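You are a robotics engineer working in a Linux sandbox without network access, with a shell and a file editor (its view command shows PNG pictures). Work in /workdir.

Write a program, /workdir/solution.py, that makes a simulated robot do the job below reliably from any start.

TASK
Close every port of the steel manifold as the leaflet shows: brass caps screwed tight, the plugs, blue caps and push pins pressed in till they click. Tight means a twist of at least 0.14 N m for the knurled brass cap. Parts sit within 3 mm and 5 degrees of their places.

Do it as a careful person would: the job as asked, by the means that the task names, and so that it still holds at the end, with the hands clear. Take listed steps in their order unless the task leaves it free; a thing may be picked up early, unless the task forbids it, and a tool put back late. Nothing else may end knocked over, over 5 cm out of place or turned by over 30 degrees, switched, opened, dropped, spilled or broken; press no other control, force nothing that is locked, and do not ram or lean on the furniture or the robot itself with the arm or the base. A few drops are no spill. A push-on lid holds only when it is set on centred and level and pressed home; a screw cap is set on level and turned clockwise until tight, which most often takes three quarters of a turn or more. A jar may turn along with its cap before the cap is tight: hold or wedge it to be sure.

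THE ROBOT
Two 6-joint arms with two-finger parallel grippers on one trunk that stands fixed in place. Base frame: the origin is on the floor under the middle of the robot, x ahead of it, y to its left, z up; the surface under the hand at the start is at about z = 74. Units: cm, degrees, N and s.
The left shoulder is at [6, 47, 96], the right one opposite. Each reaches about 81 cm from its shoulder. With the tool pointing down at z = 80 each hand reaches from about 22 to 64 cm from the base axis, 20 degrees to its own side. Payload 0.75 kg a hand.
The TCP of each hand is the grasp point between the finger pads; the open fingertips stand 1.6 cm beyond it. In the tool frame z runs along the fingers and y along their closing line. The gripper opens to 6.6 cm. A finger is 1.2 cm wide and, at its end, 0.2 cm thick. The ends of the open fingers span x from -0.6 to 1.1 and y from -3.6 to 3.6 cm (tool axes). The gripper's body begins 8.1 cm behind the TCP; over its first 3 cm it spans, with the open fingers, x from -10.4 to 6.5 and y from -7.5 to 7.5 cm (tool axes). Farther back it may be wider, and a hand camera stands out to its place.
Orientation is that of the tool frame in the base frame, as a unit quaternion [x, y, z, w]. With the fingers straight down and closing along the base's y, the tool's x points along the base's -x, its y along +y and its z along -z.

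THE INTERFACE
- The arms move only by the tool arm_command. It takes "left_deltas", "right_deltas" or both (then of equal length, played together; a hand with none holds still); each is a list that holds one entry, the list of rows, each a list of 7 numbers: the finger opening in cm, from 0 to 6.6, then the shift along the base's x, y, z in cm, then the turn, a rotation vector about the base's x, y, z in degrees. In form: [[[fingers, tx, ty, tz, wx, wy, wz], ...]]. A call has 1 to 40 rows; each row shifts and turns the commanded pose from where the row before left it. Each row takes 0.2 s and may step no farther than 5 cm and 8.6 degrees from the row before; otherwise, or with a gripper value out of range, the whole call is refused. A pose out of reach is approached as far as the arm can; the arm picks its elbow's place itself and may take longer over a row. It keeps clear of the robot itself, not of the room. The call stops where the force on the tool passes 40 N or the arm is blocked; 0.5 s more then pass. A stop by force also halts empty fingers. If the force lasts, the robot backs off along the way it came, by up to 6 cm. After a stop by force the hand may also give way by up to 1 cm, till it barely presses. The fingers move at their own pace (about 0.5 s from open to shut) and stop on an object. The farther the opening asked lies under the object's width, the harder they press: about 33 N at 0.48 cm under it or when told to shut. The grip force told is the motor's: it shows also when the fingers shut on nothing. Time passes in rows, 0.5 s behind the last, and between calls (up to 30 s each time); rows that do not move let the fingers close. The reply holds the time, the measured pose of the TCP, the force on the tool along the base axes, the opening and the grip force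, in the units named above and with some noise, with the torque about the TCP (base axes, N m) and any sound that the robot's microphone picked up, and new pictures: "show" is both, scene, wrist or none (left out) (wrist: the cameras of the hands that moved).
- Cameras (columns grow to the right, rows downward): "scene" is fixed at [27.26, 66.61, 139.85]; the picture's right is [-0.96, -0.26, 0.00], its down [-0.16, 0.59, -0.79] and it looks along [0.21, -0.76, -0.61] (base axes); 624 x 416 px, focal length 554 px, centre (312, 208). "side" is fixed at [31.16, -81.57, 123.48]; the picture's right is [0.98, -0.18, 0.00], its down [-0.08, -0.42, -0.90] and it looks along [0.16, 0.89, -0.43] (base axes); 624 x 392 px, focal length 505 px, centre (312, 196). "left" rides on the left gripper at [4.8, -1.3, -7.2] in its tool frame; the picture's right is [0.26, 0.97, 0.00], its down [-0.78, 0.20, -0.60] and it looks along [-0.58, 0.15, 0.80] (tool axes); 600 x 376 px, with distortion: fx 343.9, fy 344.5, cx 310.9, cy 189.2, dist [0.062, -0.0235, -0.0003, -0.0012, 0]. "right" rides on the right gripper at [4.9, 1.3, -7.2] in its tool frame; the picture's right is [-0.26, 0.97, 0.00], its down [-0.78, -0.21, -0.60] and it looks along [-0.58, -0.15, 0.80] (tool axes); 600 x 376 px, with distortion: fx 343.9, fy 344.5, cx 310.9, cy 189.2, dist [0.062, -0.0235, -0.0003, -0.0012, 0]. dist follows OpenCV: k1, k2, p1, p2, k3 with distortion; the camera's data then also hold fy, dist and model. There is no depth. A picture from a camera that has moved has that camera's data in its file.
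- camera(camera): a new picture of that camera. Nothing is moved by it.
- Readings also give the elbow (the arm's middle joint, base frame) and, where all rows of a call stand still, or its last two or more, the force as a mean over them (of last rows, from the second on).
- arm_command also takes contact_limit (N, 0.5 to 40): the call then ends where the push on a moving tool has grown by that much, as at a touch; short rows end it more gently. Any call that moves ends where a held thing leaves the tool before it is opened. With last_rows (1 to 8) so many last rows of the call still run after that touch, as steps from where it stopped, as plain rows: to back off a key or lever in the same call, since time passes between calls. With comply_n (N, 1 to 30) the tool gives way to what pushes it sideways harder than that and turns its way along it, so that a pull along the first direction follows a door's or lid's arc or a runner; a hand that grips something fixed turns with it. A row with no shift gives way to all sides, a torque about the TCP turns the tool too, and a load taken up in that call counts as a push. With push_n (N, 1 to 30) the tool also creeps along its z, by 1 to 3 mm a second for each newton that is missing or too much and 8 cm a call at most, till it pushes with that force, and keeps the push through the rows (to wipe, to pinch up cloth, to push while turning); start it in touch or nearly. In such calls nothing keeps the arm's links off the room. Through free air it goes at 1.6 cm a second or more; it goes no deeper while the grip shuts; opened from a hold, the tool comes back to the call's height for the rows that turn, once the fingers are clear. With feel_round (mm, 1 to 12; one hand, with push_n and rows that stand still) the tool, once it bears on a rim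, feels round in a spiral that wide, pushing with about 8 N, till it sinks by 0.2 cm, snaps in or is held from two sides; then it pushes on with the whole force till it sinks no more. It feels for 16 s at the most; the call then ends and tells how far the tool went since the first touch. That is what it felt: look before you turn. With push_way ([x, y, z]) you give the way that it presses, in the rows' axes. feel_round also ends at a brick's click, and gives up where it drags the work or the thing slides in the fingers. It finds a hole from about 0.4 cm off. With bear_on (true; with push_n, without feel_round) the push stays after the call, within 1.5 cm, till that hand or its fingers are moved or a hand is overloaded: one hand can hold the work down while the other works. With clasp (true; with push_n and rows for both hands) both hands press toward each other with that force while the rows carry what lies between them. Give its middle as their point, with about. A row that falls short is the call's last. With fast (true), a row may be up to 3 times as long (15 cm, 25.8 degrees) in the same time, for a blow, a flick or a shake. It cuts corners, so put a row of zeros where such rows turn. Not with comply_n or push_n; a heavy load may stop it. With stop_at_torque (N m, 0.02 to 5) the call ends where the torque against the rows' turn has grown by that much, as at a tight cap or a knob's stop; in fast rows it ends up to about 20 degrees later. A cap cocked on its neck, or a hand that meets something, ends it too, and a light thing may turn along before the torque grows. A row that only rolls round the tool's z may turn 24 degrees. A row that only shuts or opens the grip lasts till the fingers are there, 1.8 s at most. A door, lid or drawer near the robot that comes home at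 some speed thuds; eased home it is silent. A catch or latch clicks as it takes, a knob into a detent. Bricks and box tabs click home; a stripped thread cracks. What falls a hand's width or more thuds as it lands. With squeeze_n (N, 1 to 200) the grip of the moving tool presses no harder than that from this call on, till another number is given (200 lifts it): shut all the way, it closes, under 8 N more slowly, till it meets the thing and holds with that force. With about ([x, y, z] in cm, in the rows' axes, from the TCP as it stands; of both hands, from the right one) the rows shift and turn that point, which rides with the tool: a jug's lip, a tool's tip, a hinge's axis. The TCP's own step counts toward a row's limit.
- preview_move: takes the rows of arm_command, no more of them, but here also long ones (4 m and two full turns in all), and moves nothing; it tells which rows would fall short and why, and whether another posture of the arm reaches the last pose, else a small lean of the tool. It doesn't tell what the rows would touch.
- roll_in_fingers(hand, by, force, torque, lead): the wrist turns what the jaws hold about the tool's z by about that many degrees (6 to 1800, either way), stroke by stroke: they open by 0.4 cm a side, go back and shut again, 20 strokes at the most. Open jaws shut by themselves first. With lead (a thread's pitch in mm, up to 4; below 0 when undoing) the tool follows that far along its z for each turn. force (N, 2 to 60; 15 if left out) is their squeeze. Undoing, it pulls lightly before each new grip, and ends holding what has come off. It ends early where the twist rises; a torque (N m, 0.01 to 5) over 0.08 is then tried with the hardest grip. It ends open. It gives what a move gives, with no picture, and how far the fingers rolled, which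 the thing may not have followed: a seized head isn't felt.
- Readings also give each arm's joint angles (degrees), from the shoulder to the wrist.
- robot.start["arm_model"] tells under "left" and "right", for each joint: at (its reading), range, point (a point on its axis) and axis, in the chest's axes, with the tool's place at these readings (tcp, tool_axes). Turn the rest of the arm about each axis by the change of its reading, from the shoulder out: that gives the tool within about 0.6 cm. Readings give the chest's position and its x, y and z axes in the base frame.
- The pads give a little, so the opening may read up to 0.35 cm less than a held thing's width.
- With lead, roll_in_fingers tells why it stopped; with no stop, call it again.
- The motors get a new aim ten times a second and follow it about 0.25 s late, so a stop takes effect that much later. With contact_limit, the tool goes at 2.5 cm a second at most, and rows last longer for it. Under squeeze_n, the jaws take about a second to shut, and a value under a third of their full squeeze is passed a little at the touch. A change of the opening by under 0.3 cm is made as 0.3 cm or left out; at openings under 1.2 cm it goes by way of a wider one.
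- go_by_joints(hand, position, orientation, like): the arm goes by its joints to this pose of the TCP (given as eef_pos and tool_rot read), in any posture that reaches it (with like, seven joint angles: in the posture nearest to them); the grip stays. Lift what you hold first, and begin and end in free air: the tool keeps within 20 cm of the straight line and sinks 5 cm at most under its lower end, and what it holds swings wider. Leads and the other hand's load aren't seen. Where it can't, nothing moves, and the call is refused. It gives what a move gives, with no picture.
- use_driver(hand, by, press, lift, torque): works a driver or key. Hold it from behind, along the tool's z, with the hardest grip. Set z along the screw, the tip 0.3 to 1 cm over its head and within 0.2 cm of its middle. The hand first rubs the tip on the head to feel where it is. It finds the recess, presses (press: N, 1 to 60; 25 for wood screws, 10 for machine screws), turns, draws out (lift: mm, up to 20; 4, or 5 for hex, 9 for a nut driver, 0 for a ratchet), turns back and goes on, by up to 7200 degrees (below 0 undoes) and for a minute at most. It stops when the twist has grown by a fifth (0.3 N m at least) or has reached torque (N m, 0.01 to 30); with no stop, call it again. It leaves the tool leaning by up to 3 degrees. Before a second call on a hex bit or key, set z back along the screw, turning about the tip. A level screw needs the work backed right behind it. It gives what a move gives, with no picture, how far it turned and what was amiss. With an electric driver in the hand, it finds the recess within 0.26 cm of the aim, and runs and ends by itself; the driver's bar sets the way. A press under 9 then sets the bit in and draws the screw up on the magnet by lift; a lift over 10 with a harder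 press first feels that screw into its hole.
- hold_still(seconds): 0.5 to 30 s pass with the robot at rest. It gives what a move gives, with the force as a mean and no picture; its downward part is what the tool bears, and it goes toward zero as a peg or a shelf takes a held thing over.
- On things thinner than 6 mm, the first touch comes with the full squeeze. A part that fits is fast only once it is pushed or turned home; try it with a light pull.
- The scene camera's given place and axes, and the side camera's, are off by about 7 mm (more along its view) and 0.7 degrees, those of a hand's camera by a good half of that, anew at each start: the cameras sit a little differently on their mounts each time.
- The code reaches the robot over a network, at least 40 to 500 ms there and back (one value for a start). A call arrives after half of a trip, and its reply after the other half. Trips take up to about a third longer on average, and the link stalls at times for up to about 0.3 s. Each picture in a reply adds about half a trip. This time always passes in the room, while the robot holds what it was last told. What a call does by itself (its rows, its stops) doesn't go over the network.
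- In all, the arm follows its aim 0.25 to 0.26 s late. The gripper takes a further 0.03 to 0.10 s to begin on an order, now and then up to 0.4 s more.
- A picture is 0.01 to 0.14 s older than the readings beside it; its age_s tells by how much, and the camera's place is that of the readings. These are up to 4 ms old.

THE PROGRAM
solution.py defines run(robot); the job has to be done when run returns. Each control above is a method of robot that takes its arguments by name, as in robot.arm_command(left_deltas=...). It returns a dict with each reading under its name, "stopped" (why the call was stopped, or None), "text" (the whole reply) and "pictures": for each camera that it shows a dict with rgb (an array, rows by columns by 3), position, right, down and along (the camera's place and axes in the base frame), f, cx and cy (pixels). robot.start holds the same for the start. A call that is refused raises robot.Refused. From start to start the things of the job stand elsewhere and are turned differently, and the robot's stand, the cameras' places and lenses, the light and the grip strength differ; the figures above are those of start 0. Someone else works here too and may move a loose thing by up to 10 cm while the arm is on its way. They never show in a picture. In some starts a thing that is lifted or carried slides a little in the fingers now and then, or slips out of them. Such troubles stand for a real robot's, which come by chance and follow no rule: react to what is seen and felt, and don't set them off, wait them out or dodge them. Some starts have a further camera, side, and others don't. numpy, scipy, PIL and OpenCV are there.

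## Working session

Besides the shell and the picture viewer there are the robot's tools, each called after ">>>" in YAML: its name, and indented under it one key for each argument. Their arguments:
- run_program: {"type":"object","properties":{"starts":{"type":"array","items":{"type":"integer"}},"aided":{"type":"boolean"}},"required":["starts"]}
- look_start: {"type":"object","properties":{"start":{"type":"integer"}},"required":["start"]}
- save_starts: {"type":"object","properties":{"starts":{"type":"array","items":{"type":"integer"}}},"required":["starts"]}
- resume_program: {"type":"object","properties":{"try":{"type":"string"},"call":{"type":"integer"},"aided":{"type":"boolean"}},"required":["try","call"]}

Start 0 reads:
t: 0.0
left_eef_pos: [31.17, 16.79, 106.94]
left_tool_rot: [0.002, 1.0, 0.008, -0.007]
left_wrist_force: [0.0, 0.0, 0.5]
left_torque: [0.03, 0.0, 0.0]
left_grip_width: 6.61
left_gripper_force: 0.1
left_joint angles: [50.2, 7.4, 0.0, 78.9, 0.0, 94.9, 49.9]
left_elbow: [12.29, 39.48, 125.0]
right_eef_pos: [32.69, -13.32, 100.82]
right_tool_rot: [-0.002, 1.0, -0.009, -0.007]
right_wrist_force: [0.0, 0.8, -0.7]
right_torque: [-0.04, 0.0, -0.02]
right_grip_width: 6.61
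right_gripper_force: 0.0
right_joint angles: [51.6, 15.1, 0.0, 80.0, 0.1, 86.2, 51.3]
right_elbow: [14.41, -36.41, 123.4]
chest position: [0.01, 0.01, 96.0]
chest axes: [[1.0, -0.0002, 0.0], [0.0002, 1.0, 0.0], [0.0, 0.0, 1.0]]
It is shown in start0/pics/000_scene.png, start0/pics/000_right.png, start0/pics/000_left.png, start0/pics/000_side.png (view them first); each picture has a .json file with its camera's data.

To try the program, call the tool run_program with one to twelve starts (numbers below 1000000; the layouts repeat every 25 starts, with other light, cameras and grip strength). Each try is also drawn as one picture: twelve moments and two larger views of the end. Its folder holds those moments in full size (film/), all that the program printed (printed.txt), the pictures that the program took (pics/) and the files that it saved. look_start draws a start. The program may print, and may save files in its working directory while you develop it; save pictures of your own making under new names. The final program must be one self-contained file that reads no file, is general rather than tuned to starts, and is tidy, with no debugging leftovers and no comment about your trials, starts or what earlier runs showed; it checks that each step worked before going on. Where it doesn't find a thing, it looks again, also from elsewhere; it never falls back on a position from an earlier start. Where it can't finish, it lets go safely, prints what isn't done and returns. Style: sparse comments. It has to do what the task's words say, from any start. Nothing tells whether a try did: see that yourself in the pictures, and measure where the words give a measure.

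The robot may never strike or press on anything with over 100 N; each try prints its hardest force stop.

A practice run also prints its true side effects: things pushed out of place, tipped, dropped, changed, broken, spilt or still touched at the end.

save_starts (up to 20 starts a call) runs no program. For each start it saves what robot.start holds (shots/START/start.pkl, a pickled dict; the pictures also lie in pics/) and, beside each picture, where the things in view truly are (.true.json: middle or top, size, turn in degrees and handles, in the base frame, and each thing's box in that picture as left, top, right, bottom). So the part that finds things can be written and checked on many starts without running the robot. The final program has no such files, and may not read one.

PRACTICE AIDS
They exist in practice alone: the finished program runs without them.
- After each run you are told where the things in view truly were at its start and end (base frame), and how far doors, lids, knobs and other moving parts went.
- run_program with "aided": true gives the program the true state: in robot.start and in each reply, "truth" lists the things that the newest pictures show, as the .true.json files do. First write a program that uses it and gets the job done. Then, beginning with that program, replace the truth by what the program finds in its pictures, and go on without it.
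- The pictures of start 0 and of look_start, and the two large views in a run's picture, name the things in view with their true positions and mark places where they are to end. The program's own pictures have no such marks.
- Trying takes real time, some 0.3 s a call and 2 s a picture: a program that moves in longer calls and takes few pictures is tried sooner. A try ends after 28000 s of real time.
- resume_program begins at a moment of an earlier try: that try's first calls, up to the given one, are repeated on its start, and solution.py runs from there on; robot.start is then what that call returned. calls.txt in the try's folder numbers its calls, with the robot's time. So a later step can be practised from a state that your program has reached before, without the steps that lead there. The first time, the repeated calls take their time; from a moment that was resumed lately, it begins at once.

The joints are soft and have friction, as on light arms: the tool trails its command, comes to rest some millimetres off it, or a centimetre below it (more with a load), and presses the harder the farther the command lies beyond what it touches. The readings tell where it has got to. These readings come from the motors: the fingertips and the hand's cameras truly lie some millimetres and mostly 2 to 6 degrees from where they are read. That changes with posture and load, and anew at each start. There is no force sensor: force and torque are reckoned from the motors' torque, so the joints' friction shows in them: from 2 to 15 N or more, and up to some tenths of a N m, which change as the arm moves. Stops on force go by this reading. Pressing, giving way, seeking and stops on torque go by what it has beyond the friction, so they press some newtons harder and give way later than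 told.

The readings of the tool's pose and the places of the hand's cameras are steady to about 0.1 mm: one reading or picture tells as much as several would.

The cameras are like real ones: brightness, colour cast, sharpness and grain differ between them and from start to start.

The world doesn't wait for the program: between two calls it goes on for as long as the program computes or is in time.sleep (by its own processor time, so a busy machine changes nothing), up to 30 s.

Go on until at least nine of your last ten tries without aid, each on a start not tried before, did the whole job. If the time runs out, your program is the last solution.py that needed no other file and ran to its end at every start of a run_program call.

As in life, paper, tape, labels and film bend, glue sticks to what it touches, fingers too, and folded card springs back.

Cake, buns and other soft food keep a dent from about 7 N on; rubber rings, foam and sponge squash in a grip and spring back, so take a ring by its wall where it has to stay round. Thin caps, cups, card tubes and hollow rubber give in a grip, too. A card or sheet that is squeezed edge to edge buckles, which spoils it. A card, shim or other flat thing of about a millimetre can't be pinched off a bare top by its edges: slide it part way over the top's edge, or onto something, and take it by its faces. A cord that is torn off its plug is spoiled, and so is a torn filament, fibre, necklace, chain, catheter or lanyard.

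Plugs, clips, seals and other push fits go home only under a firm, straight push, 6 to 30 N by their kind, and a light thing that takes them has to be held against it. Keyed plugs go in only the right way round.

```bash
cd /workdir; ls -laR . | head -50; cat start0/pics/*.json; nproc; free -g; python3 -V; pip list 2>/dev/null
```

```text
.:
total 16
drwxr-xr-x  4 agent agent 4096 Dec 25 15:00 .
drwxr-xr-x 22 root  root  4096 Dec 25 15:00 ..
drwxr-xr-x  2 agent agent 4096 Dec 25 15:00 pics
drwxr-xr-x  3 agent agent 4096 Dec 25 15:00 start0

./pics:
total 8
drwxr-xr-x 2 agent agent 4096 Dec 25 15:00 .
drwxr-xr-x 4 agent agent 4096 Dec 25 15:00 ..

./start0:
total 12
drwxr-xr-x 3 agent agent 4096 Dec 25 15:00 .
drwxr-xr-x 4 agent agent 4096 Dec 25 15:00 ..
drwxr-xr-x 2 agent agent 4096 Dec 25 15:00 pics

./start0/pics:
total 1496
drwxr-xr-x 2 agent agent   4096 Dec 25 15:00 .
drwxr-xr-x 3 agent agent   4096 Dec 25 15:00 ..
-rw-r--r-- 1 agent agent    274 Jan  1  1970 000_left.json
-rw-r--r-- 1 agent agent 313599 Jan  1  1970 000_left.png
-rw-r--r-- 1 agent agent    277 Jan  1  1970 000_right.json
-rw-r--r-- 1 agent agent 315484 Jan  1  1970 000_right.png
-rw-r--r-- 1 agent agent    196 Jan  1  1970 000_scene.json
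-rw-r--r-- 1 agent agent 431140 Jan  1  1970 000_scene.png
-rw-r--r-- 1 agent agent    196 Jan  1  1970 000_side.json
-rw-r--r-- 1 agent agent 435572 Jan  1  1970 000_side.png
{"position": [26.48, 15.46, 114.28], "right": [-0.2508, 0.9678, 0.0187], "down": [0.785, 0.1921, 0.5891], "along": [0.5665, 0.1624, -0.8079], "f": 343.9, "cx": 310.9, "cy": 189.2, "fy": 344.5, "dist": [0.062, -0.0235, -0.0003, -0.0012, 0], "model": "radial", "age_s": 0.047}{"position": [27.81, -11.9, 108.04], "right": [0.2525, 0.9674, -0.0207], "down": [0.7852, -0.1923, 0.5886], "along": [0.5654, -0.1649, -0.8081], "f": 343.9, "cx": 310.9, "cy": 189.2, "fy": 344.5, "dist": [0.062, -0.0235, -0.0003, -0.0012, 0], "model": "radial", "age_s": 0.038}{"position": [27.26, 66.61, 139.85], "right": [-0.9647, -0.2632, 0.0], "down": [-0.1615, 0.5917, -0.7898], "along": [0.2079, -0.762, -0.6133], "f": 554.2, "cx": 312.0, "cy": 208.0, "age_s": 0.047}{"position": [31.16, -81.57, 123.48], "right": [0.9841, -0.1777, 0.0], "down": [-0.0766, -0.424, -0.9024], "along": [0.1604, 0.8881, -0.4308], "f": 504.9, "cx": 312.0, "cy": 196.0, "age_s": 0.079}2
               total        used        free      shared  buff/cache   available
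Mem:               3           0           3           0           0           3
Swap:              0           0           0
Python 3.13.15
```

View /workdir/start0/pics/000_scene.png

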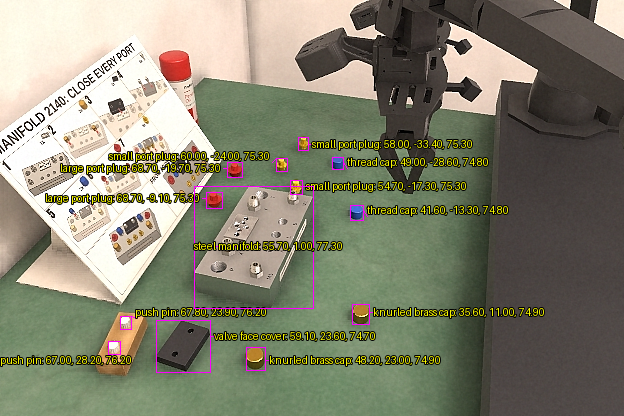

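View /workdir/start0/pics/000_right.png

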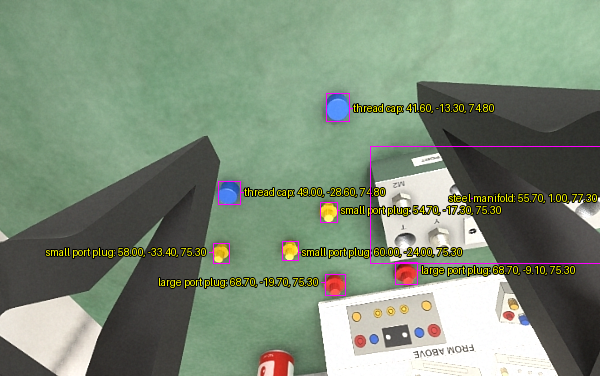

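View /workdir/start0/pics/000_left.png

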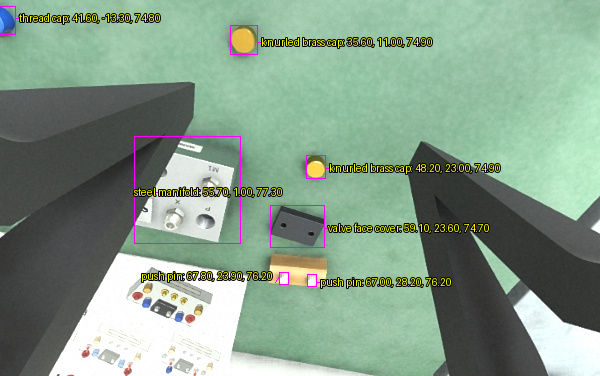

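View /workdir/start0/pics/000_side.png

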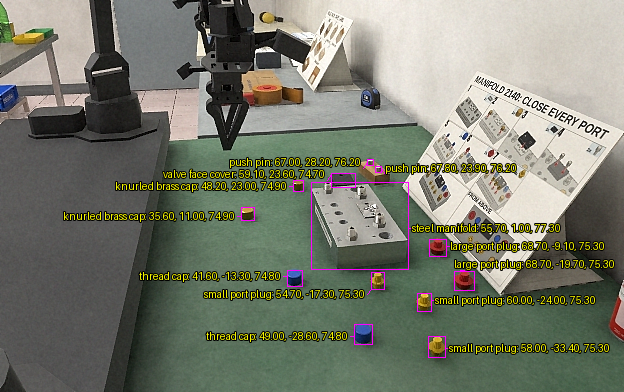

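>>> save_starts:
  starts: [0,1,2,3,4,5,6,7,8,9,10,11,12,13,14,15,16,17,18,19]

```text
shots/0: start.pkl, pics/000_scene.true.json, pics/000_right.true.json, pics/000_left.true.json, pics/000_side.true.json
shots/1: start.pkl, pics/000_scene.true.json, pics/000_right.true.json, pics/000_left.true.json, pics/000_side.true.json
shots/2: start.pkl, pics/000_scene.true.json, pics/000_right.true.json, pics/000_left.true.json, pics/000_side.true.json
shots/3: start.pkl, pics/000_scene.true.json, pics/000_right.true.json, pics/000_left.true.json, pics/000_side.true.json
shots/4: start.pkl, pics/000_scene.true.json, pics/000_right.true.json, pics/000_left.true.json, pics/000_side.true.json
shots/5: start.pkl, pics/000_scene.true.json, pics/000_right.true.json, pics/000_left.true.json, pics/000_side.true.json
shots/6: start.pkl, pics/000_scene.true.json, pics/000_right.true.json, pics/000_left.true.json, pics/000_side.true.json
shots/7: start.pkl, pics/000_scene.true.json, pics/000_right.true.json, pics/000_left.true.json, pics/000_side.true.json
shots/8: start.pkl, pics/000_scene.true.json, pics/000_right.true.json, pics/000_left.true.json, pics/000_side.true.json
shots/9: start.pkl, pics/000_scene.true.json, pics/000_right.true.json, pics/000_left.true.json, pics/000_side.true.json
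shots/10: start.pkl, pics/000_scene.true.json, pics/000_right.true.json, pics/000_left.true.json, pics/000_side.true.json
shots/11: start.pkl, pics/000_scene.true.json, pics/000_right.true.json, pics/000_left.true.json, pics/000_side.true.json
shots/12: start.pkl, pics/000_scene.true.json, pics/000_right.true.json, pics/000_left.true.json, pics/000_side.true.json
shots/13: start.pkl, pics/000_scene.true.json, pics/000_right.true.json, pics/000_left.true.json, pics/000_side.true.json
shots/14: start.pkl, pics/000_scene.true.json, pics/000_right.true.json, pics/000_left.true.json, pics/000_side.true.json
shots/15: start.pkl, pics/000_scene.true.json, pics/000_right.true.json, pics/000_left.true.json, pics/000_side.true.json
shots/16: start.pkl, pics/000_scene.true.json, pics/000_right.true.json, pics/000_left.true.json, pics/000_side.true.json
shots/17: start.pkl, pics/000_scene.true.json, pics/000_right.true.json, pics/000_left.true.json, pics/000_side.true.json
shots/18: start.pkl, pics/000_scene.true.json, pics/000_right.true.json, pics/000_left.true.json, pics/000_side.true.json
shots/19: start.pkl, pics/000_scene.true.json, pics/000_right.true.json, pics/000_left.true.json, pics/000_side.true.json
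```

>>> save_starts:
  starts: [20,21,22,23,24,25,26,27,28,29,30,31,32,33,34,35,36,37,38,39]

```text
shots/20: start.pkl, pics/000_scene.true.json, pics/000_right.true.json, pics/000_left.true.json, pics/000_side.true.json
shots/21: start.pkl, pics/000_scene.true.json, pics/000_right.true.json, pics/000_left.true.json, pics/000_side.true.json
shots/22: start.pkl, pics/000_scene.true.json, pics/000_right.true.json, pics/000_left.true.json, pics/000_side.true.json
shots/23: start.pkl, pics/000_scene.true.json, pics/000_right.true.json, pics/000_left.true.json, pics/000_side.true.json
shots/24: start.pkl, pics/000_scene.true.json, pics/000_right.true.json, pics/000_left.true.json, pics/000_side.true.json
shots/25: start.pkl, pics/000_scene.true.json, pics/000_right.true.json, pics/000_left.true.json, pics/000_side.true.json
shots/26: start.pkl, pics/000_scene.true.json, pics/000_right.true.json, pics/000_left.true.json, pics/000_side.true.json
shots/27: start.pkl, pics/000_scene.true.json, pics/000_right.true.json, pics/000_left.true.json, pics/000_side.true.json
shots/28: start.pkl, pics/000_scene.true.json, pics/000_right.true.json, pics/000_left.true.json, pics/000_side.true.json
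shots/29: start.pkl, pics/000_scene.true.json, pics/000_right.true.json, pics/000_left.true.json, pics/000_side.true.json
shots/30: start.pkl, pics/000_scene.true.json, pics/000_right.true.json, pics/000_left.true.json, pics/000_side.true.json
shots/31: start.pkl, pics/000_scene.true.json, pics/000_right.true.json, pics/000_left.true.json, pics/000_side.true.json
shots/32: start.pkl, pics/000_scene.true.json, pics/000_right.true.json, pics/000_left.true.json, pics/000_side.true.json
shots/33: start.pkl, pics/000_scene.true.json, pics/000_right.true.json, pics/000_left.true.json, pics/000_side.true.json
shots/34: start.pkl, pics/000_scene.true.json, pics/000_right.true.json, pics/000_left.true.json, pics/000_side.true.json
shots/35: start.pkl, pics/000_scene.true.json, pics/000_right.true.json, pics/000_left.true.json, pics/000_side.true.json
shots/36: start.pkl, pics/000_scene.true.json, pics/000_right.true.json, pics/000_left.true.json, pics/000_side.true.json
shots/37: start.pkl, pics/000_scene.true.json, pics/000_right.true.json, pics/000_left.true.json, pics/000_side.true.json
shots/38: start.pkl, pics/000_scene.true.json, pics/000_right.true.json, pics/000_left.true.json, pics/000_side.true.json
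shots/39: start.pkl, pics/000_scene.true.json, pics/000_right.true.json, pics/000_left.true.json, pics/000_side.true.json
```

```bash
cd /workdir; ls shots/0 shots/0/pics; cat shots/0/pics/000_scene.true.json; echo; python3 -c "
import pickle
s=pickle.load(open('shots/0/start.pkl','rb'))
for k,v in s.items():
    if k=='pictures':
        for c,p in v.items(): print(c,{a:(b if a!='rgb' else b.shape) for a,b in p.items()})
    else: print(k,repr(v))
"; python3 -c "
import cv2,scipy,numpy,PIL;print(cv2.__version__,scipy.__version__,numpy.__version__,PIL.__version__)
import importlib
for m in ['torch','sklearn','matplotlib','numba','skimage','mujoco','jax']:
    try: importlib.import_module(m); print(m,'ok')
    except Exception as e: print(m,'no')
"; which gcc g++ cc
```

```text
shots/0:
pics
start.pkl

shots/0/pics:
000_left.json
000_left.png
000_left.true.json
000_right.json
000_right.png
000_right.true.json
000_scene.json
000_scene.png
000_scene.true.json
000_side.json
000_side.png
000_side.true.json
{"time_s": 0.0, "things": [{"name": "valve face cover", "centre": [59.1, 23.6, 74.7], "size": [6.9, 4.7, 1.4], "yaw": -94.0, "tilt": 0, "foot_top_z": [74.0, 75.4], "box": [156, 320, 210, 372]}, {"name": "large port plug", "centre": [68.7, -9.1, 75.3], "size": [3.1, 3.1, 2.6], "yaw": -77.0, "tilt": 0, "foot_top_z": [74.0, 76.5], "box": [206, 192, 222, 208]}, {"name": "large port plug", "centre": [68.7, -19.7, 75.3], "size": [3.1, 3.1, 2.6], "yaw": -106.0, "tilt": 0, "foot_top_z": [74.0, 76.5], "box": [227, 162, 242, 177]}, {"name": "small port plug", "centre": [54.7, -17.3, 75.3], "size": [2.2, 2.2, 2.6], "yaw": -106.0, "tilt": 0, "foot_top_z": [74.0, 76.6], "box": [290, 180, 302, 194]}, {"name": "small port plug", "centre": [60.0, -24.0, 75.3], "size": [2.2, 2.2, 2.6], "yaw":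 -63.0, "tilt": 0, "foot_top_z": [74.0, 76.6], "box": [276, 158, 287, 171]}, {"name": "small port plug", "centre": [58.0, -33.4, 75.3], "size": [2.2, 2.2, 2.6], "yaw": -85.0, "tilt": 0, "foot_top_z": [74.0, 76.6], "box": [298, 137, 308, 150]}, {"name": "thread cap", "centre": [41.6, -13.3, 74.8], "size": [2.4, 2.4, 1.7], "yaw": -110.0, "tilt": 0, "foot_top_z": [74.0, 75.7], "box": [350, 205, 363, 220]}, {"name": "thread cap", "centre": [49.0, -28.6, 74.8], "size": [2.4, 2.4, 1.7], "yaw": -75.0, "tilt": 0, "foot_top_z": [74.0, 75.7], "box": [332, 157, 343, 169]}, {"name": "knurled brass cap", "centre": [35.6, 11.0, 74.9], "size": [2.5, 2.5, 1.8], "yaw": -79.0, "tilt": 0, "foot_top_z": [74.0, 75.8], "box": [352, 304, 369, 324]}, {"name": "knurled brass cap", "centre": [48.2, 23.0, 74.9], "size": [2.5, 2.5, 1.8], "yaw": -63.0, "tilt": 0, "foot_top_z": [74.0, 75.8], "box": [246, 347, 265, 370]}, {"name": "push pin", "centre": [67.0, 28.2, 76.2], "size": [1.4, 1.4, 3.0], "yaw": -80.0, "tilt": 0, "foot_top_z": [74.7, 77.7], "box": [108, 341, 120, 354]}, {"name": "push pin", "centre": [67.8, 23.9, 76.2], "size": [1.4, 1.4, 3.0], "yaw": -80.0, "tilt": 0, "foot_top_z": [74.7, 77.7], "box": [120, 316, 131, 329]}, {"name": "steel manifold", "centre": [55.7, 1.0, 77.3], "size": [24.0, 12.5, 6.7], "yaw": -90.0, "tilt": 0, "foot_top_z": [74.0, 80.7], "box": [194, 186, 313, 308]}]}
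stopped None
text 't: 0.0\nleft_eef_pos: [31.17, 16.79, 106.94]\nleft_tool_rot: [0.002, 1.0, 0.008, -0.007]\nleft_wrist_force: [0.0, 0.0, 0.5]\nleft_torque: [0.03, 0.0, 0.0]\nleft_grip_width: 6.61\nleft_gripper_force: 0.1\nleft_joint angles: [50.2, 7.4, 0.0, 78.9, 0.0, 94.9, 49.9]\nleft_elbow: [12.29, 39.48, 125.0]\nright_eef_pos: [32.69, -13.32, 100.82]\nright_tool_rot: [-0.002, 1.0, -0.009, -0.007]\nright_wrist_force: [0.0, 0.8, -0.7]\nright_torque: [-0.04, 0.0, -0.02]\nright_grip_width: 6.61\nright_gripper_force: 0.0\nright_joint angles: [51.6, 15.1, 0.0, 80.0, 0.1, 86.2, 51.3]\nright_elbow: [14.41, -36.41, 123.4]\nchest position: [0.01, 0.01, 96.0]\nchest axes: [[1.0, -0.0002, 0.0], [0.0002, 1.0, 0.0], [0.0, 0.0, 1.0]]'
t 0.0
left_eef_pos [31.17, 16.79, 106.94]
left_tool_rot [0.002, 1.0, 0.008, -0.007]
left_wrist_force [0.0, 0.0, 0.5]
left_torque [0.03, 0.0, 0.0]
left_grip_width 6.61
left_gripper_force 0.1
left_joint angles [50.2, 7.4, 0.0, 78.9, 0.0, 94.9, 49.9]
left_elbow [12.29, 39.48, 125.0]
right_eef_pos [32.69, -13.32, 100.82]
right_tool_rot [-0.002, 1.0, -0.009, -0.007]
right_wrist_force [0.0, 0.8, -0.7]
right_torque [-0.04, 0.0, -0.02]
right_grip_width 6.61
right_gripper_force 0.0
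right_joint angles [51.6, 15.1, 0.0, 80.0, 0.1, 86.2, 51.3]
right_elbow [14.41, -36.41, 123.4]
chest position [0.01, 0.01, 96.0]
chest axes [[1.0, -0.0002, 0.0], [0.0002, 1.0, 0.0], [0.0, 0.0, 1.0]]
scene {'position': array([ 27.26,  66.61, 139.85]), 'right': array([-0.9647, -0.2632,  0.    ]), 'down': array([-0.1615,  0.5917, -0.7898]), 'along': array([ 0.2079, -0.762 , -0.6133]), 'f': 554.2, 'cx': 312.0, 'cy': 208.0, 'age_s': 0.047, 'rgb': (416, 624, 3)}
right {'position': array([ 27.81, -11.9 , 108.04]), 'right': array([ 0.2525,  0.9674, -0.0207]), 'down': array([ 0.7852, -0.1923,  0.5886]), 'along': array([ 0.5654, -0.1649, -0.8081]), 'f': 343.9, 'cx': 310.9, 'cy': 189.2, 'fy': 344.5, 'dist': array([ 0.062 , -0.0235, -0.0003, -0.0012,  0.    ]), 'model': 'radial', 'age_s': 0.038, 'rgb': (376, 600, 3)}
left {'position': array([ 26.48,  15.46, 114.28]), 'right': array([-0.2508,  0.9678,  0.0187]), 'down': array([0.785 , 0.1921, 0.5891]), 'along': array([ 0.5665,  0.1624, -0.8079]), 'f': 343.9, 'cx': 310.9, 'cy': 189.2, 'fy': 344.5, 'dist': array([ 0.062 , -0.0235, -0.0003, -0.0012,  0.    ]), 'model': 'radial', 'age_s': 0.047, 'rgb': (376, 600, 3)}
side {'position': array([ 31.16, -81.57, 123.48]), 'right': array([ 0.9841, -0.1777,  0.    ]), 'down': array([-0.0766, -0.424 , -0.9024]), 'along': array([ 0.1604,  0.8881, -0.4308]), 'f': 504.9, 'cx': 312.0, 'cy': 196.0, 'age_s': 0.079, 'rgb': (392, 624, 3)}
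arm_model {'left': {'at': [50.2, 7.42, 0.0, 78.89, 0.01, 94.92, 49.94], 'range': [[-175.0, 175.0], [-104.0, 70.0], [0.0, 0.0], [2.0, 178.0], [-175.0, 175.0], [-105.0, 126.0], [-175.0, 175.0]], 'point': [[6.0, 47.0, -4.81], [6.0, 47.0, 0.0], [6.0, 47.0, 0.0], [12.26, 39.49, 28.98], [25.04, 24.15, 30.27], [31.42, 16.48, 30.91], [31.28, 16.66, 20.44]], 'axis': [[0.0, 0.0, -1.0], [0.7683, 0.6401, 0.0], [0.0, 0.0, 0.0], [0.7683, 0.6401, 0.0], [-0.6388, 0.7667, -0.0644], [0.7683, 0.6401, -0.0001], [0.0138, -0.0164, 0.9998]], 'slides': [False, False, False, False, False, False, False], 'tcp': [31.15, 16.81, 10.94], 'tool_axes': [[-0.9999, 0.0037, 0.0131], [0.0039, 0.9999, 0.0163], [-0.013, 0.0164, -0.9998]]}, 'right': {'at': [51.58, 15.05, 0.0, 80.0, 0.07, 86.24, 51.27], 'range': [[-175.0, 175.0], [-104.0, 70.0], [0.0, 0.0], [2.0, 178.0], [-175.0, 175.0], [-105.0, 126.0], [-175.0, 175.0]], 'point': [[6.0, -47.0, -4.8], [6.0, -47.0, 0.0], [6.0, -47.0, 0.0], [14.42, -36.39, 27.42], [26.8, -20.78, 25.66], [32.99, -12.98, 24.79], [32.83, -13.16, 14.31]], 'axis': [[0.0, 0.0, 1.0], [-0.7834, 0.6215, 0.0], [0.0, 0.0, 0.0], [-0.7834, 0.6215, 0.0], [0.619, 0.7804, -0.088], [-0.7834, 0.6215, 0.0011], [-0.0148, -0.0169, -0.9997]], 'slides': [False, False, False, False, False, False, False], 'tcp': [32.7, -13.32, 4.82], 'tool_axes': [[-0.9999, -0.0043, 0.0141], [-0.0046, 0.9998, -0.0168], [-0.0141, -0.0169, -0.9998]]}}
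4.12.0 1.16.1 2.3.5 12.3.0
torch no
sklearn no
matplotlib no
numba no
skimage no
mujoco ok
jax nowhich: no gcc in (/usr/local/sbin:/usr/local/bin:/usr/sbin:/usr/bin:/sbin:/bin)
which: no g++ in (/usr/local/sbin:/usr/local/bin:/usr/sbin:/usr/bin:/sbin:/bin)
which: no cc in (/usr/local/sbin:/usr/local/bin:/usr/sbin:/usr/bin:/sbin:/bin)
```

```bash
cd /workdir; mkdir -p tmp; cat > tmp/m.py <<'E'
import cv2,numpy as np,sys
def sheet(files,cols,out,scale=1):
    ims=[cv2.imread(f) for f in files]
    h=max(i.shape[0] for i in ims);w=max(i.shape[1] for i in ims)
    rows=(len(ims)+cols-1)//cols
    S=np.zeros((rows*h,cols*w,3),np.uint8)
    for k,i in enumerate(ims):
        S[k//cols*h:k//cols*h+i.shape[0],k%cols*w:k%cols*w+i.shape[1]]=i
    if scale!=1:S=cv2.resize(S,None,fx=scale,fy=scale,interpolation=cv2.INTER_AREA if scale<1 else cv2.INTER_CUBIC)
    cv2.imwrite(out,S)
if __name__=='__main__':
    sheet(sys.argv[4:],int(sys.argv[2]),sys.argv[1],float(sys.argv[3]))
E
python3 tmp/m.py tmp/a.png 3 1 shots/{0,1,2,3,4,5,6,7,8}/pics/000_scene.png
python3 -c "
import cv2
i=cv2.imread('shots/0/pics/000_scene.png')[20:330,0:330];cv2.imwrite('tmp/b.png',cv2.resize(i,None,fx=4,fy=4,interpolation=cv2.INTER_CUBIC))"
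```

```text
(no output)
```

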